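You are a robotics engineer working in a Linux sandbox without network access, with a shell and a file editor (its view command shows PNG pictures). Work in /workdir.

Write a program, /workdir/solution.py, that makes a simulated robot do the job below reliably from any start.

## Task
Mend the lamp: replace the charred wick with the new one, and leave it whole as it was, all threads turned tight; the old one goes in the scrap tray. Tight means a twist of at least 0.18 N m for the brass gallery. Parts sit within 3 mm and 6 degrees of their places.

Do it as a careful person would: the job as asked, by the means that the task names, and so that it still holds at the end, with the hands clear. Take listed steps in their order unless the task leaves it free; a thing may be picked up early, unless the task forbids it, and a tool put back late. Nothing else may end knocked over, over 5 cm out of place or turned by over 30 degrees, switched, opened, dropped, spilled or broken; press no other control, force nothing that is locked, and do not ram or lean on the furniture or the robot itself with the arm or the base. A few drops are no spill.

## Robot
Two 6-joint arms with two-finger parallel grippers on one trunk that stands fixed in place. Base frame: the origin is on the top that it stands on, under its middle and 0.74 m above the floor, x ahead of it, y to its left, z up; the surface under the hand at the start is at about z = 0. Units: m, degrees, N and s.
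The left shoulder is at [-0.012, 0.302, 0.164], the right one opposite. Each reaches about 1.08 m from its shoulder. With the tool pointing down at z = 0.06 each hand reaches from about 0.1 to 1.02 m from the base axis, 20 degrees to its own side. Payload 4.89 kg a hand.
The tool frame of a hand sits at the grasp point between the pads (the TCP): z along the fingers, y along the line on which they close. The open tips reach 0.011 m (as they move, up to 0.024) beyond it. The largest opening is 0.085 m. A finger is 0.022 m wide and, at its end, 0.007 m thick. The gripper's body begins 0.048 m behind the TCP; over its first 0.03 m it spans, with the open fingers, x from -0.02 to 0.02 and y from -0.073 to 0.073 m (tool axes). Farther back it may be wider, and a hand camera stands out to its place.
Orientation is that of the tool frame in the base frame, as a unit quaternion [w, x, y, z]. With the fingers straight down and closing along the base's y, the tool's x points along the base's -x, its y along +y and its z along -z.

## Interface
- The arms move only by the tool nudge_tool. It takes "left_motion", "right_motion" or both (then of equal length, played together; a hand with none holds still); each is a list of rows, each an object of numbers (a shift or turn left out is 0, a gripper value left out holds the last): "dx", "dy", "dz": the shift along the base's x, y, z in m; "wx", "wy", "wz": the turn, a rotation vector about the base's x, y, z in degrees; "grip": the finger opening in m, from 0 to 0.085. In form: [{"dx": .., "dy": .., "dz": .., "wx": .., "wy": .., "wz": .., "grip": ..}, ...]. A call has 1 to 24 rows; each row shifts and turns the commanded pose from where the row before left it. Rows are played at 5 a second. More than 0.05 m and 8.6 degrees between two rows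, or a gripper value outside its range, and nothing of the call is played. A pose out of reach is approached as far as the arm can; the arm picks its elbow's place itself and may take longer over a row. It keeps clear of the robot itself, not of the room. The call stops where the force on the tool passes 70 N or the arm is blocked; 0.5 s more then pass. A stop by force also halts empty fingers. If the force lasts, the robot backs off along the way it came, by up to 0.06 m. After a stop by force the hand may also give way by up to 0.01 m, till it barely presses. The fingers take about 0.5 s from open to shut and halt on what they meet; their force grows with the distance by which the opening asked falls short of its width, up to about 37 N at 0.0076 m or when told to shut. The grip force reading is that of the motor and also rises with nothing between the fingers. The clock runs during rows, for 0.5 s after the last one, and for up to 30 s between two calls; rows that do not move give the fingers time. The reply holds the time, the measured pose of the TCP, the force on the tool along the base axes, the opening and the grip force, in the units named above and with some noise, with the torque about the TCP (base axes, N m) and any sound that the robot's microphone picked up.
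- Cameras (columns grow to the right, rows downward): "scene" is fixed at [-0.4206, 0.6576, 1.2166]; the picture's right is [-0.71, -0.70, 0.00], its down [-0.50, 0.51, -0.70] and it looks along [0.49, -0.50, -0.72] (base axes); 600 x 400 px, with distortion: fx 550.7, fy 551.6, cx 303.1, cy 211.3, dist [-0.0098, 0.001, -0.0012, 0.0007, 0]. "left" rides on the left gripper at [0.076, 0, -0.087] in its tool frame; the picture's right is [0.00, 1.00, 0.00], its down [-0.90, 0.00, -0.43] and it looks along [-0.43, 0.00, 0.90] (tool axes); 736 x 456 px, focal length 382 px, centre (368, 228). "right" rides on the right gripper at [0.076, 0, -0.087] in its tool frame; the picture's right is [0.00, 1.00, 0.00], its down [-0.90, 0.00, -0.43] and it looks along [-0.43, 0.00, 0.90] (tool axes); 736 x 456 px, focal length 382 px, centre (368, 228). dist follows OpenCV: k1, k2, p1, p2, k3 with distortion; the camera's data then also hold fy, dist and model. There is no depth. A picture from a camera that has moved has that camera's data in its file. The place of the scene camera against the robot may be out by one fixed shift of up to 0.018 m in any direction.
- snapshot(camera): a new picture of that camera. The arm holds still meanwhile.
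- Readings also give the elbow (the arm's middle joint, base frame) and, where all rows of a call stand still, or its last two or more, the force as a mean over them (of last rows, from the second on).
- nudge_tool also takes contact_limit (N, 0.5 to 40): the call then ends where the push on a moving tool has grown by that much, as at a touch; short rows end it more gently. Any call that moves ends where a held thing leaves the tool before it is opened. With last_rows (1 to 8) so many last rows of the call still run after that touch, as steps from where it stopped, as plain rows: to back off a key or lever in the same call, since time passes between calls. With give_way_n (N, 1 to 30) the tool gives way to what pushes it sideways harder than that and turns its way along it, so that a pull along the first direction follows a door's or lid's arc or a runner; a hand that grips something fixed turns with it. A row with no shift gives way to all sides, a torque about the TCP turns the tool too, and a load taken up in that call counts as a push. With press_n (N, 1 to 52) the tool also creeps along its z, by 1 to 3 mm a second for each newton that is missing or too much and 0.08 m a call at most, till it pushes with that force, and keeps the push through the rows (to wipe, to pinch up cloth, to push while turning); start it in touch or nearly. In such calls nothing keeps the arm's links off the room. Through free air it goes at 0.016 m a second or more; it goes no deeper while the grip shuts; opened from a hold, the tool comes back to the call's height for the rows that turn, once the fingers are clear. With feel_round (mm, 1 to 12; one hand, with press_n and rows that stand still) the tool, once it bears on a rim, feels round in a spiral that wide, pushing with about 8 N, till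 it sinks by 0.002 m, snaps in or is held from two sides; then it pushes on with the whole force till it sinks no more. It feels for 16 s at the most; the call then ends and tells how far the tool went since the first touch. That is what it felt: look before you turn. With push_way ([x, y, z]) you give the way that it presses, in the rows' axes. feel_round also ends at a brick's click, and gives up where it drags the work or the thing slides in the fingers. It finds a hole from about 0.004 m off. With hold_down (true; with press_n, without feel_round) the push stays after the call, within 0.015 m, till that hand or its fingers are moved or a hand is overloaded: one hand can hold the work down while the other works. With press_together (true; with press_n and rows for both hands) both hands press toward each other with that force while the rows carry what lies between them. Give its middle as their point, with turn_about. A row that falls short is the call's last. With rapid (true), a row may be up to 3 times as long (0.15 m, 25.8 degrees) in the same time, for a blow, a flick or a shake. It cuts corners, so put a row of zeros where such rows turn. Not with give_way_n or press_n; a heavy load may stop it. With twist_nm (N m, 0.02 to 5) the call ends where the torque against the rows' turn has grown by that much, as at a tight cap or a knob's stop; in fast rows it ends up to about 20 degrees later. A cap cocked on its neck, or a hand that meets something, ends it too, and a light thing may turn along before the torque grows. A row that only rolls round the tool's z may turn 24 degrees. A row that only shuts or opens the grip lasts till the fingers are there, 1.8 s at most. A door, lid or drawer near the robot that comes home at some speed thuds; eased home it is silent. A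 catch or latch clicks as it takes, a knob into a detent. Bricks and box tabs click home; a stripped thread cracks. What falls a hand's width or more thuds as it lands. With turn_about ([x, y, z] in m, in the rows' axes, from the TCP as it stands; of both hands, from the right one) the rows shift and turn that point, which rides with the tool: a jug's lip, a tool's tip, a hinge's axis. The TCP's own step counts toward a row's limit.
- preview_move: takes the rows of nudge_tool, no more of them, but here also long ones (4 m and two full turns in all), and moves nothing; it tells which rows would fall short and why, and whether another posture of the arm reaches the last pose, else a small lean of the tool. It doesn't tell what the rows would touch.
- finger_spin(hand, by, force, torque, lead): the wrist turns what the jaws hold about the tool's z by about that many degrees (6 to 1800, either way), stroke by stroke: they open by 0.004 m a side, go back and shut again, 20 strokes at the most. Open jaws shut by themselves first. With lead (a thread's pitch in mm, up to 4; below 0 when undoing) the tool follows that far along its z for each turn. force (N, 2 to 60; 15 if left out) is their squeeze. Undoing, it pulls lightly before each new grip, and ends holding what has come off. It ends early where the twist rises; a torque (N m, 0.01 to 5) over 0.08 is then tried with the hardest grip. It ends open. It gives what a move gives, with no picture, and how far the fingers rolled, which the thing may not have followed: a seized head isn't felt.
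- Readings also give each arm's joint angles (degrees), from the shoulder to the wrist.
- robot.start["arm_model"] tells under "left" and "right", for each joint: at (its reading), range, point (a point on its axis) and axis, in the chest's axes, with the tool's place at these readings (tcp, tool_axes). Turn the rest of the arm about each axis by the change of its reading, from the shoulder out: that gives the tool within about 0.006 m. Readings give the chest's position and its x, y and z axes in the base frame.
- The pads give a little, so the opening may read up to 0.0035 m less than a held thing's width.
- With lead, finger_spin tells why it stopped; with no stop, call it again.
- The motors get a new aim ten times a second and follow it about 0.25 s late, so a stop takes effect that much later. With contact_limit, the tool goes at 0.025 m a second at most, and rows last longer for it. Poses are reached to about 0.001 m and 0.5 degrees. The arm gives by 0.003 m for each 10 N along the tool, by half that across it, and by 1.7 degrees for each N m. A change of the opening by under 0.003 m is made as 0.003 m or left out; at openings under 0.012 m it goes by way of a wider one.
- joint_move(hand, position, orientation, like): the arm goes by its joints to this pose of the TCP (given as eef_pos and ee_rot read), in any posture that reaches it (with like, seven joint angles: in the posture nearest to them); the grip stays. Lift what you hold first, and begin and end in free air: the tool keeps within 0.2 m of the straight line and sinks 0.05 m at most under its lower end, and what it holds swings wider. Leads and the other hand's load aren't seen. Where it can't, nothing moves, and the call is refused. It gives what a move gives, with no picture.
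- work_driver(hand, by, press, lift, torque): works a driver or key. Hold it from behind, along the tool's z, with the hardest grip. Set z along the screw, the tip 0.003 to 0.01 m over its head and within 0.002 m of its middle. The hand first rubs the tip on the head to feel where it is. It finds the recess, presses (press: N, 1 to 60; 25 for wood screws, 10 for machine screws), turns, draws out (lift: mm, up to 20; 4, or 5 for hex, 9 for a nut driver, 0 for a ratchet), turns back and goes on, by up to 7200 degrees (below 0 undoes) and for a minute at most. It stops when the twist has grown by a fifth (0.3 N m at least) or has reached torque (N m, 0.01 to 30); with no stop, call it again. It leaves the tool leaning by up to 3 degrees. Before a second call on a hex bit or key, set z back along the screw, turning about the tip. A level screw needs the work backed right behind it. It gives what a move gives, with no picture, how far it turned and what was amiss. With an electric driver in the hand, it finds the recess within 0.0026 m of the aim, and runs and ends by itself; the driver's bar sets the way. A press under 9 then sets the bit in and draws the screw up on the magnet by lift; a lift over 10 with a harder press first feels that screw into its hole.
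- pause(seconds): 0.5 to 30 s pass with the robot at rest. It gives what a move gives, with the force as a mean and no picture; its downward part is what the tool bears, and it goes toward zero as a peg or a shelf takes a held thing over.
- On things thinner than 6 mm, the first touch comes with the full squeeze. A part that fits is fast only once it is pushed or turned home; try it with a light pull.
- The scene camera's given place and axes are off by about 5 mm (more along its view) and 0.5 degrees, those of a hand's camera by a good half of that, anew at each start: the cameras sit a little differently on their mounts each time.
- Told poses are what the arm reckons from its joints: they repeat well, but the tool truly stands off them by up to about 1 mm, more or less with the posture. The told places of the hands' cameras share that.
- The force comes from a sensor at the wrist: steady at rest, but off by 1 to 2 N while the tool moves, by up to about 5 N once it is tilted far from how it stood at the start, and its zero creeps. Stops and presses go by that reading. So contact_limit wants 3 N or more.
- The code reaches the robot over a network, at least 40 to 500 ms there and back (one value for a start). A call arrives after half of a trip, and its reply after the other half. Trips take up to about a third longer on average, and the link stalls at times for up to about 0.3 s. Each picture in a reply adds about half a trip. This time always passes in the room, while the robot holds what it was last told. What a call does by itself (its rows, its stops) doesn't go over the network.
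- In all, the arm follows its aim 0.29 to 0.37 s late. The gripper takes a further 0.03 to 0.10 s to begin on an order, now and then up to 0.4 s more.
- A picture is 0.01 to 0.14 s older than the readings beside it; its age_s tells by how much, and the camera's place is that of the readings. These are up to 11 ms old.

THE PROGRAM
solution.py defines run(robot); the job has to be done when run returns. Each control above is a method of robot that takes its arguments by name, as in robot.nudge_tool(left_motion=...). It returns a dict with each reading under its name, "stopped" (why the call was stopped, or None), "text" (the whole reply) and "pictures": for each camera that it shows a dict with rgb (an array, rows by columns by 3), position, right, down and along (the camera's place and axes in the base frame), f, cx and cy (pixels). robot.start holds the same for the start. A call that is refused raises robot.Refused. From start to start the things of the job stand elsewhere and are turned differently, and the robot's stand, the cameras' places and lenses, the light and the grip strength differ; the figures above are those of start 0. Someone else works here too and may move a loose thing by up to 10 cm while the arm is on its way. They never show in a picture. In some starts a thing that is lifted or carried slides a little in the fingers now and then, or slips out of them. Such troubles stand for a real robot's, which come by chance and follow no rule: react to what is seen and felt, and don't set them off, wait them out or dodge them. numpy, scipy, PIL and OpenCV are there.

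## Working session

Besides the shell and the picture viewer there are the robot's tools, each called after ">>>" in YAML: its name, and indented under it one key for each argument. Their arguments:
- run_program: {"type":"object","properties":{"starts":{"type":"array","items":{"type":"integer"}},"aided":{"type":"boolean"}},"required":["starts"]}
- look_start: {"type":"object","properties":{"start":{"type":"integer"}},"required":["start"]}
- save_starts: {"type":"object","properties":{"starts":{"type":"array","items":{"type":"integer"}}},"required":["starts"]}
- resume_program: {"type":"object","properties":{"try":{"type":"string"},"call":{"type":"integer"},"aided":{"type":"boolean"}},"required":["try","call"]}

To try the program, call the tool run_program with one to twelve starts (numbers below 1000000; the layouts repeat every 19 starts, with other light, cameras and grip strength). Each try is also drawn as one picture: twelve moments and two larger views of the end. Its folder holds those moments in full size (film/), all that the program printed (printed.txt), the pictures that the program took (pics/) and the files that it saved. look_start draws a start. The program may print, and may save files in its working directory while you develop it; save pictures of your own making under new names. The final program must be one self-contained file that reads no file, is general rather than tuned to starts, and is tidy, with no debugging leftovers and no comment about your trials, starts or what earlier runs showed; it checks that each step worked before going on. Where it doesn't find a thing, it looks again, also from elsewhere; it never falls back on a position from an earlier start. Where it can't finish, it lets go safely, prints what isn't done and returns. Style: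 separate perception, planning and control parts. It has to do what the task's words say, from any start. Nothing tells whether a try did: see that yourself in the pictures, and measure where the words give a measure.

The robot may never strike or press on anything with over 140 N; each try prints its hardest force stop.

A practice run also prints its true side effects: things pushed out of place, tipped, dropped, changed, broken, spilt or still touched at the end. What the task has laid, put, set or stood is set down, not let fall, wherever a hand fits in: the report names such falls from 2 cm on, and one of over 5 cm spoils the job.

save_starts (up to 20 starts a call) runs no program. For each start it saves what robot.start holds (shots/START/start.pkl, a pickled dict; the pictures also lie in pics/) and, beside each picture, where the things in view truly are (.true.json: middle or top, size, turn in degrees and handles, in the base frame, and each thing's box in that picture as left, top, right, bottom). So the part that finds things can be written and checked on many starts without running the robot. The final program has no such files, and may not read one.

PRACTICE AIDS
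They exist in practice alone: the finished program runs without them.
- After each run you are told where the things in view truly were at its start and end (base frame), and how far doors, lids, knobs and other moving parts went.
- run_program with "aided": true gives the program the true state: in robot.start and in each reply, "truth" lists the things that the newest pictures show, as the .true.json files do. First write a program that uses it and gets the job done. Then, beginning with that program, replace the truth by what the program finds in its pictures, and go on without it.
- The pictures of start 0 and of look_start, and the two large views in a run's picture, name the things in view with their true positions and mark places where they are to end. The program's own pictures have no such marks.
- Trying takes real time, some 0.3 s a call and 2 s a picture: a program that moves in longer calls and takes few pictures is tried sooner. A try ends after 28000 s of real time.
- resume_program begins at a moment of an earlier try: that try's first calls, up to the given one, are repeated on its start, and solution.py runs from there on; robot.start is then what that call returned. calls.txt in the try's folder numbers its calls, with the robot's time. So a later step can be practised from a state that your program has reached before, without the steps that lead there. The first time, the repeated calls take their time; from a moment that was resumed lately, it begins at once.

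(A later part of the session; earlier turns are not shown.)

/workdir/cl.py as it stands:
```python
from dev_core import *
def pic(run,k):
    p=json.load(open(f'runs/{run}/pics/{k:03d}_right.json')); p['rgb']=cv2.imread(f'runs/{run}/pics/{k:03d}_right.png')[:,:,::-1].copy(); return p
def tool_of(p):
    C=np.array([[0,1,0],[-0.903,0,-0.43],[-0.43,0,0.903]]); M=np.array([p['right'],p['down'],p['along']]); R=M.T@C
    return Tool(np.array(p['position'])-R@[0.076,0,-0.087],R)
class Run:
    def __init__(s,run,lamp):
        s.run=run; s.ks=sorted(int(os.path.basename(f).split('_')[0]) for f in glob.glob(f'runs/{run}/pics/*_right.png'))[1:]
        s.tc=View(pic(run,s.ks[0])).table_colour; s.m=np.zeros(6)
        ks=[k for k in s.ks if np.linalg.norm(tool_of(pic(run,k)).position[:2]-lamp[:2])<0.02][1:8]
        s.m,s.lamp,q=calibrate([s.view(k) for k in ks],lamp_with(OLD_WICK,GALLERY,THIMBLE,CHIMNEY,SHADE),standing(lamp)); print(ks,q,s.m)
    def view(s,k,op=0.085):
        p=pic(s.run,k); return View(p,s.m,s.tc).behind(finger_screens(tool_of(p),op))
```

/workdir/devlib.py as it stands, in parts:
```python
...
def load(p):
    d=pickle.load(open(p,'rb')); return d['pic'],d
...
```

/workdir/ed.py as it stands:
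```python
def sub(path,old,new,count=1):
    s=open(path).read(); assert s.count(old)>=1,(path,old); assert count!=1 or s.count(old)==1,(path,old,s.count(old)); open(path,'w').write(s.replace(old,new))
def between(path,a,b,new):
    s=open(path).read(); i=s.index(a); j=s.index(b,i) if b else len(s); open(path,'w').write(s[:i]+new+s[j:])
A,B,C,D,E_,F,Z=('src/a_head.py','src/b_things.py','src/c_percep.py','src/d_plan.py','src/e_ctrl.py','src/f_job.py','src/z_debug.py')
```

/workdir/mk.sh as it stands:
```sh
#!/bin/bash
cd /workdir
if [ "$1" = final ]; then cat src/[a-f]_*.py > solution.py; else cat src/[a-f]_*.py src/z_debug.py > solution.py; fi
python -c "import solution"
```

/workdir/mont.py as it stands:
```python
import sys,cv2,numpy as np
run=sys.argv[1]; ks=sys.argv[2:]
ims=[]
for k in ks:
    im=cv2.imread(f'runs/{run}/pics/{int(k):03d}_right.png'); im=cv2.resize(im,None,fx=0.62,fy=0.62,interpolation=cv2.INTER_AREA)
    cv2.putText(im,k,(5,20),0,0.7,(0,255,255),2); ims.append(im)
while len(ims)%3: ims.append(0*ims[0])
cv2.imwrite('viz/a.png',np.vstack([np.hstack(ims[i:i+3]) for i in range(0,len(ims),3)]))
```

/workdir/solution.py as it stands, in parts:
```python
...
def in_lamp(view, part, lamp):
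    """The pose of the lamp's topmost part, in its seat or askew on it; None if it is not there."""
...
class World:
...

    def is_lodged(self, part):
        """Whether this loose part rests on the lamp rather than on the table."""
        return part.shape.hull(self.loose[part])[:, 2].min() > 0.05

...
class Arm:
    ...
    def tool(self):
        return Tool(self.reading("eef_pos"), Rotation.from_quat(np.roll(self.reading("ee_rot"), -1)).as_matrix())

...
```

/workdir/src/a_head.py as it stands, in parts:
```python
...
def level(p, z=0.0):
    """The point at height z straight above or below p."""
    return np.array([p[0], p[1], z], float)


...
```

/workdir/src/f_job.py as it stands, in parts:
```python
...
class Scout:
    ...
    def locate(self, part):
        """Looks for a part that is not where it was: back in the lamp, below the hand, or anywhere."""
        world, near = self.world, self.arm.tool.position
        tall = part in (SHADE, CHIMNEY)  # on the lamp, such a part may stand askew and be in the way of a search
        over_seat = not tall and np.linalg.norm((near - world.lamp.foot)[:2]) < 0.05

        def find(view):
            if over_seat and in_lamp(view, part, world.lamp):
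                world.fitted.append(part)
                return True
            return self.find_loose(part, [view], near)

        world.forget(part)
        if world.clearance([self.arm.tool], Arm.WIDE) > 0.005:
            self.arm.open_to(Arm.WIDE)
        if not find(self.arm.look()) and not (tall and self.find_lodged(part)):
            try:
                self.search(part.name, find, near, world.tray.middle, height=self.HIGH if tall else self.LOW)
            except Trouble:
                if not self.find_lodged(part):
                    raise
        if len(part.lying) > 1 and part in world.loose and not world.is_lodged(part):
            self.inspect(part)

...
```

>>> run_program:
  starts: [279,264,282,283,284,285,286,287,288,289,290,291]
  aided: false

```text
start 279: the program ran to its end; ended at 682 s after 355 calls; force stops 0; side effects: none; picture: runs/059_start279/film.png
truly, at the start (base frame, m): new wick middle [0.277, 0.13, 0.018], turned 179.0 degrees; glass chimney middle [0.15, -0.05, 0.178], turned -90.0 degrees; green shade middle [0.15, -0.05, 0.159], turned -90.0 degrees; scrap tray top [0.302, -0.237, 0.004], turned -78.0 degrees; leaflet middle [0.435, 0.148, 0.133], turned -93.0 degrees
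truly, at the end (base frame, m): new wick middle [0.148, -0.049, 0.103], turned -96.0 degrees; glass chimney middle [0.148, -0.051, 0.178], turned -90.0 degrees; green shade middle [0.147, -0.05, 0.159], turned -89.0 degrees; brass gallery middle [0.148, -0.05, 0.107], turned -57.0 degrees; charred wick middle [0.299, -0.239, 0.022], turned 155.0 degrees; scrap tray top [0.302, -0.237, 0.004], turned -78.0 degrees; scrap tray middle [0.302, -0.237, 0.013], turned -78.0 degrees
The lamp is mended, its gallery tight at 0.29 N m; the charred wick is in the tray.

start 264: the program ran to its end; ended at 671 s after 365 calls; force stops 0; side effects: none; picture: runs/059_start264/film.png
truly, at the start (base frame, m): glass chimney middle [0.15, 0.1, 0.178], turned -90.0 degrees; green shade middle [0.15, 0.1, 0.159], turned -90.0 degrees; brass gallery middle [0.15, 0.1, 0.107], turned -90.0 degrees; scrap tray top [0.085, -0.183, 0.004], turned -84.0 degrees; leaflet middle [0.397, 0.399, 0.133], turned -81.0 degrees; oil lamp font middle [0.15, 0.1, 0.065], turned -90.0 degrees
truly, at the end (base frame, m): new wick middle [0.15, 0.099, 0.103], turned 74.0 degrees; glass chimney middle [0.149, 0.099, 0.178], turned -90.0 degrees; green shade middle [0.149, 0.099, 0.159], turned -94.0 degrees; brass gallery middle [0.149, 0.099, 0.107], turned -56.0 degrees; charred wick middle [0.082, -0.154, 0.022], turned 55.0 degrees; scrap tray top [0.085, -0.183, 0.004], turned -84.0 degrees
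The lamp is mended, its gallery tight at 0.30 N m; the charred wick is in the tray.

start 282: the program ran to its end; ended at 964 s after 489 calls; force stops 0; side effects: none; picture: runs/059_start282/film.png
truly, at the start (base frame, m): new wick middle [0.303, -0.018, 0.018], turned -85.0 degrees; glass chimney middle [0.15, 0.05, 0.178], turned -90.0 degrees; green shade middle [0.15, 0.05, 0.159], turned -90.0 degrees; scrap tray top [0.201, -0.174, 0.004], turned -107.0 degrees; leaflet middle [0.357, 0.436, 0.133], turned -91.0 degrees
truly, at the end (base frame, m): new wick middle [0.149, 0.049, 0.103], turned -68.0 degrees; glass chimney middle [0.15, 0.049, 0.178], turned -88.0 degrees; green shade middle [0.149, 0.05, 0.159], turned -90.0 degrees; charred wick middle [0.199, -0.175, 0.022], turned 147.0 degrees; scrap tray top [0.201, -0.174, 0.004], turned -107.0 degrees; scrap tray middle [0.201, -0.174, 0.013], turned -107.0 degrees
Setback: the thimble slipped out of the fingers.
Setback: the hand cannot get there.
Setback: the hand cannot get there.
The lamp is mended, its gallery tight at 0.29 N m; the charred wick is in the tray.

start 283: the program ran to its end; ended at 694 s after 390 calls; force stops 0; side effects: none; picture: runs/059_start283/film.png
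truly, at the start (base frame, m): glass chimney middle [0.15, 0.1, 0.178], turned -90.0 degrees; green shade middle [0.15, 0.1, 0.159], turned -90.0 degrees; scrap tray top [0.085, -0.183, 0.004], turned -84.0 degrees; oil lamp font middle [0.15, 0.1, 0.065], turned -90.0 degrees; leaflet middle [0.397, 0.399, 0.133], turned -81.0 degrees
truly, at the end (base frame, m): new wick middle [0.149, 0.1, 0.103], turned 74.0 degrees; glass chimney middle [0.149, 0.101, 0.178], turned -90.0 degrees; green shade middle [0.149, 0.101, 0.159], turned -90.0 degrees; brass gallery middle [0.148, 0.101, 0.107], turned -53.0 degrees; charred wick middle [0.081, -0.154, 0.022], turned 53.0 degrees; scrap tray top [0.085, -0.183, 0.004], turned -84.0 degrees
The lamp is mended, its gallery tight at 0.28 N m; the charred wick is in the tray.

start 284: the program ran to its end; ended at 663 s after 390 calls; force stops 0; side effects: none; picture: runs/059_start284/film.png
truly, at the start (base frame, m): new wick middle [0.14, 0.224, 0.018], turned 83.0 degrees; glass chimney middle [0.15, 0.1, 0.178], turned -90.0 degrees; green shade middle [0.15, 0.1, 0.159], turned -90.0 degrees; scrap tray top [0.242, -0.18, 0.004], turned -121.0 degrees; leaflet middle [0.423, 0.358, 0.133], turned -93.0 degrees
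truly, at the end (base frame, m): new wick middle [0.148, 0.1, 0.103], turned -108.0 degrees; glass chimney middle [0.148, 0.1, 0.178], turned -89.0 degrees; green shade middle [0.148, 0.1, 0.159], turned -94.0 degrees; charred wick middle [0.239, -0.18, 0.022], turned 100.0 degrees; scrap tray top [0.242, -0.18, 0.004], turned -121.0 degrees; scrap tray middle [0.242, -0.18, 0.013], turned -121.0 degrees
The lamp is mended, its gallery tight at 0.31 N m; the charred wick is in the tray.

start 285: the program ran to its end; ended at 673 s after 377 calls; force stops 0; side effects: none; picture: runs/059_start285/film.png
truly, at the start (base frame, m): new wick middle [0.015, 0.099, 0.018], turned -57.0 degrees; perforated thimble middle [0.15, -0.05, 0.133], turned -90.0 degrees; glass chimney middle [0.15, -0.05, 0.178], turned -90.0 degrees; green shade middle [0.15, -0.05, 0.159], turned -90.0 degrees; brass gallery middle [0.15, -0.05, 0.107], turned -90.0 degrees; scrap tray top [0.273, -0.262, 0.004], turned -114.0 degrees
truly, at the end (base frame, m): perforated thimble middle [0.15, -0.051, 0.133], turned -90.0 degrees; glass chimney middle [0.15, -0.051, 0.178], turned -90.0 degrees; green shade middle [0.149, -0.05, 0.159], turned -90.0 degrees; brass gallery middle [0.149, -0.051, 0.107], turned -55.0 degrees; charred wick middle [0.275, -0.26, 0.022], turned 110.0 degrees; scrap tray top [0.273, -0.262, 0.004], turned -114.0 degrees; scrap tray middle [0.273, -0.262, 0.013], turned -114.0 degrees; oil lamp font middle [0.149, -0.051, 0.065], turned -90.0 degrees
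The lamp is mended, its gallery tight at 0.28 N m; the charred wick is in the tray.

start 286: the program ran to its end; ended at 579 s after 352 calls; force stops 0; side effects: none; picture: runs/059_start286/film.png
truly, at the start (base frame, m): new wick middle [0.269, 0.144, 0.018], turned 140.0 degrees; glass chimney middle [0.15, 0.0, 0.178], turned -90.0 degrees; green shade middle [0.15, 0.0, 0.159], turned -90.0 degrees; brass gallery middle [0.15, 0.0, 0.107], turned -90.0 degrees; scrap tray top [0.264, -0.187, 0.004], turned -120.0 degrees; leaflet middle [0.444, 0.34, 0.133], turned -96.0 degrees
truly, at the end (base frame, m): new wick middle [0.149, -0.001, 0.103], turned -86.0 degrees; glass chimney middle [0.149, 0.0, 0.178], turned -90.0 degrees; green shade middle [0.149, 0.0, 0.159], turned -90.0 degrees; charred wick middle [0.264, -0.185, 0.022], turned 106.0 degrees; scrap tray top [0.264, -0.187, 0.004], turned -120.0 degrees; scrap tray middle [0.264, -0.187, 0.013], turned -120.0 degrees
The lamp is mended, its gallery tight at 0.28 N m; the charred wick is in the tray.

start 287: the program ran to its end; ended at 827 s after 473 calls; force stops 0; side effects: none; picture: runs/059_start287/film.png
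truly, at the start (base frame, m): new wick middle [0.224, 0.214, 0.018], turned 58.0 degrees; glass chimney middle [0.15, 0.1, 0.178], turned -90.0 degrees; green shade middle [0.15, 0.1, 0.159], turned -90.0 degrees; brass gallery middle [0.15, 0.1, 0.107], turned -90.0 degrees; scrap tray top [0.278, -0.103, 0.004], turned -94.0 degrees; leaflet middle [0.406, 0.441, 0.133], turned -89.0 degrees
truly, at the end (base frame, m): new wick middle [0.149, 0.099, 0.103], turned -28.0 degrees; perforated thimble middle [0.149, 0.098, 0.133], turned 8.0 degrees; glass chimney middle [0.149, 0.098, 0.178], turned -85.0 degrees; green shade middle [0.149, 0.099, 0.159], turned -91.0 degrees; charred wick middle [0.28, -0.105, 0.022], turned 145.0 degrees; scrap tray top [0.278, -0.102, 0.004], turned -94.0 degrees; scrap tray middle [0.278, -0.102, 0.013], turned -94.0 degrees
Setback: the thimble slipped out of the fingers.
Setback: the fingers did not shut on the gallery.
Setback: the shade slipped out of the fingers.
The lamp is mended, its gallery tight at 0.32 N m; the charred wick is in the tray.

start 288: the program ran to its end; ended at 641 s after 376 calls; force stops 0; side effects: none; picture: runs/059_start288/film.png
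truly, at the start (base frame, m): new wick middle [0.203, 0.274, 0.018], turned 72.0 degrees; glass chimney middle [0.15, 0.1, 0.178], turned -90.0 degrees; green shade middle [0.15, 0.1, 0.159], turned -90.0 degrees; scrap tray top [0.091, -0.191, 0.004], turned -80.0 degrees; leaflet middle [0.411, 0.447, 0.133], turned -93.0 degrees; oil lamp font middle [0.15, 0.1, 0.065], turned -90.0 degrees
truly, at the end (base frame, m): new wick middle [0.148, 0.1, 0.103], turned -179.0 degrees; glass chimney middle [0.149, 0.1, 0.178], turned -90.0 degrees; green shade middle [0.148, 0.1, 0.159], turned -112.0 degrees; charred wick middle [0.085, -0.16, 0.022], turned 44.0 degrees; scrap tray top [0.091, -0.191, 0.004], turned -80.0 degrees
Setback: the fingers met something beside the shade.
The lamp is mended, its gallery tight at 0.31 N m; the charred wick is in the tray.

start 289: the program ran to its end; ended at 619 s after 376 calls; force stops 0; side effects: none; picture: runs/059_start289/film.png
truly, at the start (base frame, m): new wick middle [0.171, 0.035, 0.018], turned 132.0 degrees; glass chimney middle [0.15, -0.1, 0.178], turned -90.0 degrees; green shade middle [0.15, -0.1, 0.159], turned -90.0 degrees; brass gallery middle [0.15, -0.1, 0.107], turned -90.0 degrees; scrap tray top [0.255, -0.281, 0.004], turned -89.0 degrees; leaflet middle [0.469, 0.125, 0.133], turned -98.0 degrees
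truly, at the end (base frame, m): new wick middle [0.148, -0.101, 0.103], turned -28.0 degrees; glass chimney middle [0.148, -0.101, 0.178], turned -94.0 degrees; green shade middle [0.149, -0.1, 0.159], turned -89.0 degrees; brass gallery middle [0.148, -0.101, 0.107], turned -56.0 degrees; charred wick middle [0.253, -0.251, 0.022], turned -110.0 degrees; scrap tray top [0.255, -0.281, 0.004], turned -89.0 degrees; scrap tray middle [0.255, -0.281, 0.013], turned -89.0 degrees; oil lamp font middle [0.148, -0.101, 0.065], turned -91.0 degrees
Setback: the shade slipped out of the fingers.
The lamp is mended, its gallery tight at 0.29 N m; the charred wick is in the tray.

start 290: the program ran to its end; ended at 589 s after 356 calls; force stops 0; side effects: none; picture: runs/059_start290/film.png
truly, at the start (base frame, m): new wick middle [0.196, 0.252, 0.018], turned 129.0 degrees; perforated thimble middle [0.15, 0.0, 0.133], turned -90.0 degrees; glass chimney middle [0.15, 0.0, 0.178], turned -90.0 degrees; green shade middle [0.15, 0.0, 0.159], turned -90.0 degrees; brass gallery middle [0.15, 0.0, 0.107], turned -90.0 degrees; scrap tray top [0.272, -0.298, 0.004], turned -127.0 degrees; leaflet middle [0.416, 0.206, 0.133], turned -93.0 degrees
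truly, at the end (base frame, m): new wick middle [0.147, 0.001, 0.103], turned -175.0 degrees; perforated thimble middle [0.147, 0.001, 0.133], turned -89.0 degrees; glass chimney middle [0.147, 0.0, 0.178], turned -89.0 degrees; green shade middle [0.147, 0.001, 0.159], turned -89.0 degrees; brass gallery middle [0.147, 0.0, 0.107], turned -60.0 degrees; charred wick middle [0.27, -0.3, 0.022], turned 106.0 degrees; scrap tray top [0.272, -0.298, 0.004], turned -127.0 degrees; scrap tray middle [0.272, -0.298, 0.013], turned -127.0 degrees
The lamp is mended, its gallery tight at 0.29 N m; the charred wick is in the tray.

start 291: the program ran to its end; ended at 739 s after 442 calls; force stops 0; side effects: none; picture: runs/059_start291/film.png
truly, at the start (base frame, m): new wick middle [0.153, 0.235, 0.018], turned 46.0 degrees; glass chimney middle [0.15, 0.1, 0.178], turned -90.0 degrees; green shade middle [0.15, 0.1, 0.159], turned -90.0 degrees; scrap tray top [0.144, -0.212, 0.004], turned -62.0 degrees; leaflet middle [0.439, 0.424, 0.133], turned -93.0 degrees; oil lamp font middle [0.15, 0.1, 0.065], turned -90.0 degrees
truly, at the end (base frame, m): new wick middle [0.15, 0.1, 0.103], turned -113.0 degrees; glass chimney middle [0.15, 0.099, 0.178], turned -90.0 degrees; green shade middle [0.15, 0.099, 0.159], turned -91.0 degrees; charred wick middle [0.132, -0.189, 0.022], turned -81.0 degrees; scrap tray top [0.144, -0.212, 0.004], turned -62.0 degrees
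The lamp is mended, its gallery tight at 0.29 N m; the charred wick is in the tray.
```

```bash
cd /workdir && python - <<'E'
import pickle,numpy as np
np.set_printoptions(precision=2,suppress=True)
db=pickle.load(open('seatdb.pkl','rb'))
S=[np.array([o[2][:2] for o in out])*1000 for run,m,tc,out in db if len(out)==10]
names=[o[1] for o in db[0][3]]
D=np.diff(np.array(S),axis=1)
for i in range(9): print(names[i],'->',names[i+1],D[:,i].mean(0),D[:,i].std(0))
T=np.array(S)[:,-1]-np.array(S)[:,0]; print(T.mean(0),np.percentile(np.linalg.norm(T,axis=1),[50,90,100]))
E
python - <<'E'
from cl import *
np.set_printoptions(precision=0,suppress=True)
run='059_start282'
ks=sorted(int(os.path.basename(f).split('_')[0]) for f in glob.glob(f'runs/{run}/pics/*_right.png'))
print(' '.join(f"{k}:{(tool_of(pic(run,k)).position*1000).round().astype(int).tolist()}".replace(' ','') for k in ks[12:]))
E
```

```text
SHADE -> CHIMNEY [0.01 0.02] [0.17 0.18]
CHIMNEY -> THIMBLE [0.01 0.09] [0.2  0.17]
THIMBLE -> GALLERY [-0.05  0.01] [0.18 0.15]
GALLERY -> OLD_WICK [-0.22 -0.37] [0.43 0.49]
OLD_WICK -> NEW_WICK [ 0.04 -0.01] [0.13 0.2 ]
NEW_WICK -> GALLERY [-0.74 -0.16] [0.7 0.5]
GALLERY -> THIMBLE [ 0.   -0.02] [0.16 0.17]
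THIMBLE -> CHIMNEY [ 0.09 -0.09] [0.2 0.2]
CHIMNEY -> SHADE [0.04 0.1 ] [0.29 0.26]
[-0.83 -0.43] [1.26 2.26 2.77]
55:[150,50,285] 71:[430,-225,193] 78:[430,-225,154] 84:[150,50,285] 96:[445,60,216] 104:[445,60,175] 109:[151,50,219] 122:[399,-450,142] 130:[400,-451,102] 136:[150,50,182] 171:[325,105,138] 177:[325,104,98] 183:[151,50,187] 194:[200,-175,270] 198:[199,-176,147] 205:[199,-176,106] 210:[306,-15,192] 212:[303,-19,102] 223:[150,50,199] 233:[151,49,187] 238:[325,105,186] 240:[325,105,96] 251:[150,50,194] 305:[151,49,182] 312:[399,-450,192] 314:[400,-450,101] 327:[420,-341,206] 331:[454,-305,120] 336:[454,-304,120] 340:[454,-305,120] 356:[483,-355,77] 361:[506,-301,120] 365:[505,-301,119] 369:[506,-301,120] 384:[535,-293,87] 388:[522,-214,120] 392:[522,-353,120] 396:[200,-51,319] 402:[544,-286,178] 404:[546,-285,88] 415:[399,-451,136] 421:[375,-492,72] 428:[445,-374,168] 430:[423,-411,88] 441:[400,-457,145] 448:[400,-481,98] 453:[400,-449,192] 455:[401,-450,101] 466:[150,49,199] 476:[150,49,219] 481:[445,59,265] 483:[445,60,175] 493:[150,49,290] 503:[150,49,285] 508:[430,-225,243] 510:[429,-225,153] 520:[292,-103,366] 524:[149,49,365] 535:[149,49,285] 539:[200,-175,270] 540:[200,-175,270]
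```

>>> run_program:
  starts: [292,293,294,295,296,297,298,299,300,301,302,303]
  aided: false

```text
start 292: the program ran to its end; ended at 594 s after 356 calls; force stops 0; side effects: none; picture: runs/060_start292/film.png
truly, at the start (base frame, m): new wick middle [0.153, 0.267, 0.018], turned 34.0 degrees; glass chimney middle [0.15, 0.0, 0.178], turned -90.0 degrees; green shade middle [0.15, 0.0, 0.159], turned -90.0 degrees; brass gallery middle [0.15, 0.0, 0.107], turned -90.0 degrees; scrap tray top [0.266, -0.283, 0.004], turned -114.0 degrees; leaflet middle [0.412, 0.207, 0.133], turned -86.0 degrees; scrap tray middle [0.266, -0.283, 0.013], turned -114.0 degrees
truly, at the end (base frame, m): new wick middle [0.15, 0.001, 0.103], turned 76.0 degrees; perforated thimble middle [0.15, 0.001, 0.133], turned -89.0 degrees; glass chimney middle [0.15, 0.0, 0.178], turned -90.0 degrees; green shade middle [0.149, 0.001, 0.159], turned -90.0 degrees; brass gallery middle [0.149, 0.001, 0.107], turned -61.0 degrees; charred wick middle [0.265, -0.285, 0.022], turned 106.0 degrees; scrap tray top [0.266, -0.283, 0.004], turned -114.0 degrees; scrap tray middle [0.266, -0.283, 0.013], turned -114.0 degrees
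The lamp is mended, its gallery tight at 0.28 N m; the charred wick is in the tray.

start 293: the program ran to its end; ended at 659 s after 398 calls; force stops 0; side effects: none; picture: runs/060_start293/film.png
truly, at the start (base frame, m): new wick middle [0.011, 0.145, 0.018], turned -67.0 degrees; glass chimney middle [0.15, 0.1, 0.178], turned -90.0 degrees; green shade middle [0.15, 0.1, 0.159], turned -90.0 degrees; scrap tray top [0.347, -0.128, 0.004], turned -124.0 degrees; leaflet middle [0.425, 0.288, 0.133], turned -74.0 degrees; scrap tray middle [0.347, -0.128, 0.013], turned -124.0 degrees; oil lamp font middle [0.15, 0.1, 0.065], turned -90.0 degrees
truly, at the end (base frame, m): glass chimney middle [0.15, 0.1, 0.178], turned -90.0 degrees; green shade middle [0.15, 0.1, 0.159], turned -90.0 degrees; charred wick middle [0.346, -0.131, 0.022], turned -81.0 degrees; scrap tray top [0.347, -0.128, 0.004], turned -124.0 degrees; scrap tray middle [0.347, -0.128, 0.013], turned -124.0 degrees
The lamp is mended, its gallery tight at 0.31 N m; the charred wick is in the tray.

start 294: the program ran to its end; ended at 615 s after 388 calls; force stops 0; side effects: none; picture: runs/060_start294/film.png
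truly, at the start (base frame, m): new wick middle [0.195, 0.208, 0.018], turned 125.0 degrees; glass chimney middle [0.15, 0.0, 0.178], turned -90.0 degrees; green shade middle [0.15, 0.0, 0.159], turned -90.0 degrees; scrap tray top [0.116, -0.18, 0.004], turned -89.0 degrees; leaflet middle [0.373, 0.333, 0.133], turned -104.0 degrees
truly, at the end (base frame, m): new wick middle [0.148, 0.001, 0.103], turned -105.0 degrees; glass chimney middle [0.148, 0.001, 0.178], turned -89.0 degrees; green shade middle [0.147, 0.001, 0.159], turned -83.0 degrees; charred wick middle [0.115, -0.179, 0.022], turned 166.0 degrees; scrap tray top [0.116, -0.18, 0.004], turned -89.0 degrees
The lamp is mended, its gallery tight at 0.29 N m; the charred wick is in the tray.

start 295: the program ran to its end; ended at 739 s after 370 calls; force stops 0; side effects: none; picture: runs/060_start295/film.png
truly, at the start (base frame, m): new wick middle [0.333, 0.124, 0.018], turned 114.0 degrees; glass chimney middle [0.15, 0.0, 0.178], turned -90.0 degrees; green shade middle [0.15, 0.0, 0.159], turned -90.0 degrees; brass gallery middle [0.15, 0.0, 0.107], turned -90.0 degrees; scrap tray top [0.261, -0.172, 0.004], turned -106.0 degrees; leaflet middle [0.47, 0.313, 0.133], turned -88.0 degrees
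truly, at the end (base frame, m): new wick middle [0.148, 0.0, 0.103], turned -127.0 degrees; glass chimney middle [0.148, 0.0, 0.178], turned -89.0 degrees; green shade middle [0.148, 0.0, 0.159], turned -90.0 degrees; brass gallery middle [0.148, -0.001, 0.107], turned -58.0 degrees; charred wick middle [0.258, -0.175, 0.022], turned 150.0 degrees; scrap tray top [0.261, -0.172, 0.004], turned -106.0 degrees; scrap tray middle [0.261, -0.172, 0.013], turned -106.0 degrees
The lamp is mended, its gallery tight at 0.30 N m; the charred wick is in the tray.

start 296: the program ran to its end; ended at 575 s after 373 calls; force stops 0; side effects: none; picture: runs/060_start296/film.png
truly, at the start (base frame, m): new wick middle [0.243, 0.173, 0.018], turned 95.0 degrees; glass chimney middle [0.15, 0.0, 0.178], turned -90.0 degrees; green shade middle [0.15, 0.0, 0.159], turned -90.0 degrees; scrap tray top [0.087, -0.211, 0.004], turned -125.0 degrees; leaflet middle [0.457, 0.213, 0.133], turned -102.0 degrees
truly, at the end (base frame, m): new wick middle [0.149, 0.0, 0.103], turned -162.0 degrees; glass chimney middle [0.149, 0.0, 0.178], turned -89.0 degrees; green shade middle [0.149, 0.001, 0.159], turned -90.0 degrees; charred wick middle [0.089, -0.215, 0.022], turned -76.0 degrees; scrap tray top [0.087, -0.211, 0.004], turned -125.0 degrees
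The lamp is mended, its gallery tight at 0.28 N m; the charred wick is in the tray.

start 297: the program ran to its end; ended at 744 s after 389 calls; force stops 0; side effects: none; picture: runs/060_start297/film.png
truly, at the start (base frame, m): new wick middle [0.142, 0.112, 0.018], turned 68.0 degrees; perforated thimble middle [0.15, 0.0, 0.133], turned -90.0 degrees; glass chimney middle [0.15, 0.0, 0.178], turned -90.0 degrees; green shade middle [0.15, 0.0, 0.159], turned -90.0 degrees; brass gallery middle [0.15, 0.0, 0.107], turned -90.0 degrees; scrap tray top [0.083, -0.22, 0.004], turned -110.0 degrees; leaflet middle [0.337, 0.415, 0.133], turned -80.0 degrees
truly, at the end (base frame, m): perforated thimble middle [0.151, -0.001, 0.133], turned -91.0 degrees; glass chimney middle [0.15, -0.001, 0.178], turned -90.0 degrees; green shade middle [0.15, 0.0, 0.159], turned -86.0 degrees; brass gallery middle [0.15, -0.001, 0.107], turned -57.0 degrees; charred wick middle [0.085, -0.224, 0.022], turned -29.0 degrees; scrap tray top [0.083, -0.22, 0.004], turned -110.0 degrees
The lamp is mended, its gallery tight at 0.29 N m; the charred wick is in the tray.

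start 298: the program ran to its end; ended at 628 s after 357 calls; force stops 0; side effects: none; picture: runs/060_start298/film.png
truly, at the start (base frame, m): new wick middle [0.277, 0.13, 0.018], turned 179.0 degrees; perforated thimble middle [0.15, -0.05, 0.133], turned -90.0 degrees; glass chimney middle [0.15, -0.05, 0.178], turned -90.0 degrees; green shade middle [0.15, -0.05, 0.159], turned -90.0 degrees; brass gallery middle [0.15, -0.05, 0.107], turned -90.0 degrees; scrap tray top [0.302, -0.237, 0.004], turned -78.0 degrees; leaflet middle [0.435, 0.148, 0.133], turned -93.0 degrees; scrap tray middle [0.302, -0.237, 0.013], turned -78.0 degrees
truly, at the end (base frame, m): new wick middle [0.148, -0.05, 0.103], turned -83.0 degrees; perforated thimble middle [0.148, -0.05, 0.133], turned -90.0 degrees; glass chimney middle [0.148, -0.05, 0.178], turned -90.0 degrees; green shade middle [0.148, -0.05, 0.159], turned -89.0 degrees; brass gallery middle [0.148, -0.05, 0.107], turned -58.0 degrees; charred wick middle [0.299, -0.24, 0.022], turned 155.0 degrees; scrap tray top [0.302, -0.237, 0.004], turned -78.0 degrees; scrap tray middle [0.302, -0.237, 0.013], turned -78.0 degrees; oil lamp font middle [0.148, -0.05, 0.065], turned -93.0 degrees
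The lamp is mended, its gallery tight at 0.30 N m; the charred wick is in the tray.

start 299: the program ran to its end; ended at 606 s after 385 calls; force stops 0; side effects: none; picture: runs/060_start299/film.png
truly, at the start (base frame, m): new wick middle [0.001, 0.195, 0.018], turned -7.0 degrees; glass chimney middle [0.15, 0.1, 0.178], turned -90.0 degrees; green shade middle [0.15, 0.1, 0.159], turned -90.0 degrees; scrap tray top [0.084, -0.196, 0.004], turned -121.0 degrees; leaflet middle [0.448, 0.265, 0.133], turned -104.0 degrees; oil lamp font middle [0.15, 0.1, 0.065], turned -90.0 degrees
truly, at the end (base frame, m): glass chimney middle [0.15, 0.099, 0.178], turned -86.0 degrees; green shade middle [0.15, 0.1, 0.159], turned -95.0 degrees; charred wick middle [0.099, -0.169, 0.022], turned -171.0 degrees; scrap tray top [0.084, -0.196, 0.004], turned -121.0 degrees
The lamp is mended, its gallery tight at 0.28 N m; the charred wick is in the tray.

start 300: the program ran to its end; ended at 744 s after 442 calls; force stops 0; side effects: none; picture: runs/060_start300/film.png
truly, at the start (base frame, m): new wick middle [0.171, 0.179, 0.018], turned -125.0 degrees; glass chimney middle [0.15, 0.05, 0.178], turned -90.0 degrees; green shade middle [0.15, 0.05, 0.159], turned -90.0 degrees; scrap tray top [0.148, -0.177, 0.004], turned -95.0 degrees; leaflet middle [0.482, 0.333, 0.133], turned -89.0 degrees
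truly, at the end (base frame, m): new wick middle [0.15, 0.05, 0.103], turned 74.0 degrees; glass chimney middle [0.15, 0.05, 0.178], turned -87.0 degrees; green shade middle [0.15, 0.049, 0.159], turned -90.0 degrees; brass gallery middle [0.149, 0.049, 0.107], turned 22.0 degrees; charred wick middle [0.149, -0.175, 0.022], turned 139.0 degrees; scrap tray top [0.148, -0.177, 0.004], turned -95.0 degrees
Setback: the gallery slipped out of the fingers.
Setback: the gallery does not show in its seat.
The lamp is mended, its gallery tight at 0.28 N m; the charred wick is in the tray.

start 301: the program ran to its end; ended at 603 s after 355 calls; force stops 0; side effects: none; picture: runs/060_start301/film.png
truly, at the start (base frame, m): new wick middle [0.303, -0.018, 0.018], turned -85.0 degrees; glass chimney middle [0.15, 0.05, 0.178], turned -90.0 degrees; green shade middle [0.15, 0.05, 0.159], turned -90.0 degrees; scrap tray top [0.201, -0.174, 0.004], turned -107.0 degrees; leaflet middle [0.357, 0.436, 0.133], turned -91.0 degrees
truly, at the end (base frame, m): new wick middle [0.151, 0.05, 0.103], turned -69.0 degrees; glass chimney middle [0.151, 0.049, 0.178], turned -90.0 degrees; green shade middle [0.151, 0.05, 0.159], turned -96.0 degrees; charred wick middle [0.199, -0.174, 0.022], turned 147.0 degrees; scrap tray top [0.201, -0.174, 0.004], turned -107.0 degrees; scrap tray middle [0.201, -0.174, 0.013], turned -107.0 degrees
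The lamp is mended, its gallery tight at 0.29 N m; the charred wick is in the tray.

start 302: the program ran to its end; ended at 590 s after 373 calls; force stops 0; side effects: none; picture: runs/060_start302/film.png
truly, at the start (base frame, m): glass chimney middle [0.15, 0.1, 0.178], turned -90.0 degrees; green shade middle [0.15, 0.1, 0.159], turned -90.0 degrees; scrap tray top [0.085, -0.183, 0.004], turned -84.0 degrees; leaflet middle [0.397, 0.399, 0.133], turned -81.0 degrees; oil lamp font middle [0.15, 0.1, 0.065], turned -90.0 degrees
truly, at the end (base frame, m): new wick middle [0.149, 0.099, 0.103], turned 89.0 degrees; glass chimney middle [0.149, 0.099, 0.178], turned -90.0 degrees; green shade middle [0.15, 0.099, 0.159], turned -94.0 degrees; charred wick middle [0.082, -0.154, 0.022], turned 55.0 degrees; scrap tray top [0.085, -0.183, 0.004], turned -84.0 degrees
The lamp is mended, its gallery tight at 0.29 N m; the charred wick is in the tray.

start 303: the program ran to its end; ended at 666 s after 380 calls; force stops 0; side effects: none; picture: runs/060_start303/film.png
truly, at the start (base frame, m): new wick middle [0.14, 0.224, 0.018], turned 83.0 degrees; glass chimney middle [0.15, 0.1, 0.178], turned -90.0 degrees; green shade middle [0.15, 0.1, 0.159], turned -90.0 degrees; brass gallery middle [0.15, 0.1, 0.107], turned -90.0 degrees; scrap tray top [0.242, -0.18, 0.004], turned -121.0 degrees; leaflet middle [0.423, 0.359, 0.133], turned -93.0 degrees; oil lamp font middle [0.15, 0.1, 0.065], turned -90.0 degrees
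truly, at the end (base frame, m): new wick middle [0.15, 0.1, 0.103], turned -109.0 degrees; glass chimney middle [0.151, 0.1, 0.178], turned -90.0 degrees; green shade middle [0.15, 0.1, 0.159], turned -90.0 degrees; charred wick middle [0.241, -0.179, 0.022], turned 100.0 degrees; scrap tray top [0.242, -0.18, 0.004], turned -121.0 degrees; scrap tray middle [0.242, -0.18, 0.013], turned -121.0 degrees
The lamp is mended, its gallery tight at 0.28 N m; the charred wick is in the tray.
```

```bash
cd /workdir && python - <<'E'
from cl import *
run='060_start300'
ks=sorted(int(os.path.basename(f).split('_')[0]) for f in glob.glob(f'runs/{run}/pics/*_right.png'))
print(' '.join(f"{k}:{(tool_of(pic(run,k)).position*1000).round().astype(int).tolist()}".replace(' ','') for k in ks[19:]))
E
```

```text
119:[280,239,141] 126:[280,239,101] 132:[150,50,182] 165:[150,50,230] 169:[150,50,200] 175:[150,50,199] 179:[150,49,200] 183:[150,-175,200] 189:[150,-174,200] 193:[150,-175,200] 197:[200,-50,320] 202:[100,150,320] 207:[150,50,181] 212:[150,51,290] 215:[149,50,360] 217:[149,51,290] 237:[430,-480,136] 244:[429,-480,96] 250:[150,50,186] 261:[150,-175,270] 265:[149,-175,148] 271:[149,-175,106] 277:[165,216,189] 279:[167,195,102] 290:[310,147,143] 297:[310,133,101] 302:[310,149,192] 304:[310,150,102] 314:[150,50,199] 324:[150,50,186] 330:[430,-479,187] 332:[430,-479,97] 344:[150,50,195] 397:[150,50,182] 402:[281,240,191] 404:[281,240,102] 415:[149,50,199] 424:[150,50,219] 429:[370,-300,265] 431:[371,-300,175] 442:[149,49,290] 451:[150,50,285] 456:[384,-75,243] 458:[385,-75,153] 469:[293,-103,366] 473:[150,50,365] 483:[150,49,285] 487:[150,-175,270] 488:[150,-175,270]
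```

```bash
cd /workdir && python mont.py 060_start300 132 165 169 202 207 212 215 237 397
```

```text
(no output)
```

View /workdir/viz/a.png

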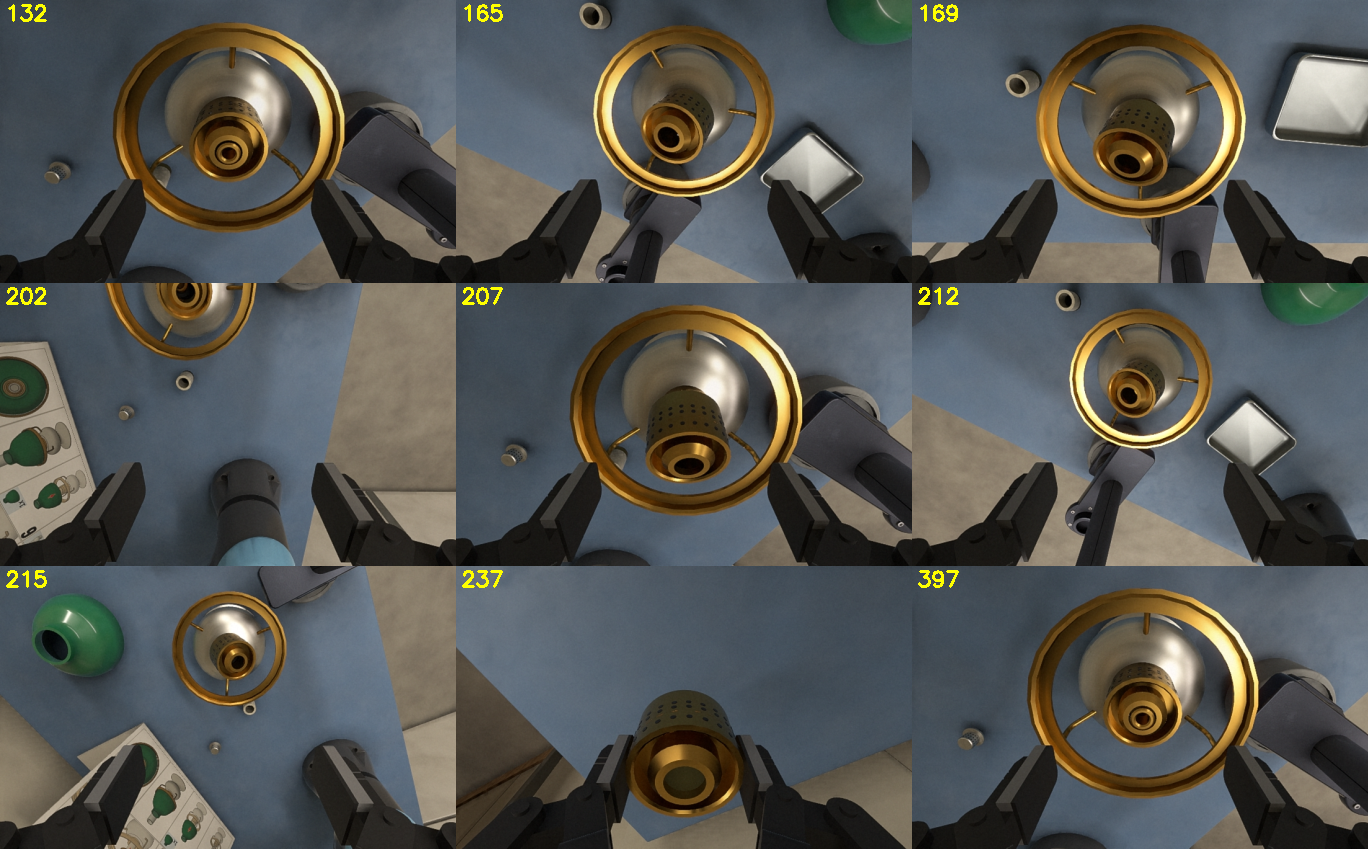

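```bash
cd /workdir && cp -r src src_bak_060 && python - <<'E'
from ed import *
sub(F,'''        over_seat = not tall and np.linalg.norm((near - world.lamp.foot)[:2]) < 0.05

        def find(view):
            if over_seat and in_lamp(view, part, world.lamp):
''','''
        def find(view):
            over_seat = world.is_over_seat(near) and world.is_over_seat(self.arm.tool.position)
            if over_seat and not tall and in_lamp(view, part, world.lamp):
''')
sub(D,'''    def is_lodged(self, part):''','''    def is_over_seat(self, place):
        return np.linalg.norm(level(place) - self.lamp.foot) < 0.05

    def is_lodged(self, part):''')
E
grep -n "def level" -A3 src/a_head.py; grep -n "\.lamp = \|\.lamp, " src/f_job.py; ./mk.sh final && awk 'length>120' solution.py | wc -l && python -c "import ast;ast.parse(open('solution.py').read())" && cp solution.py sol_061.py
```

```text
51:def level(p, z=0.0):
52-    """The point at height z straight above or below p."""
53-    return np.array([p[0], p[1], z], float)
54-
55:                self.arm.mount, self.world.lamp, self.doubt = mount, lamp, 0.0
88:                world.lamp = standing(level(pose.foot))
189:            world.lamp = before
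0
```

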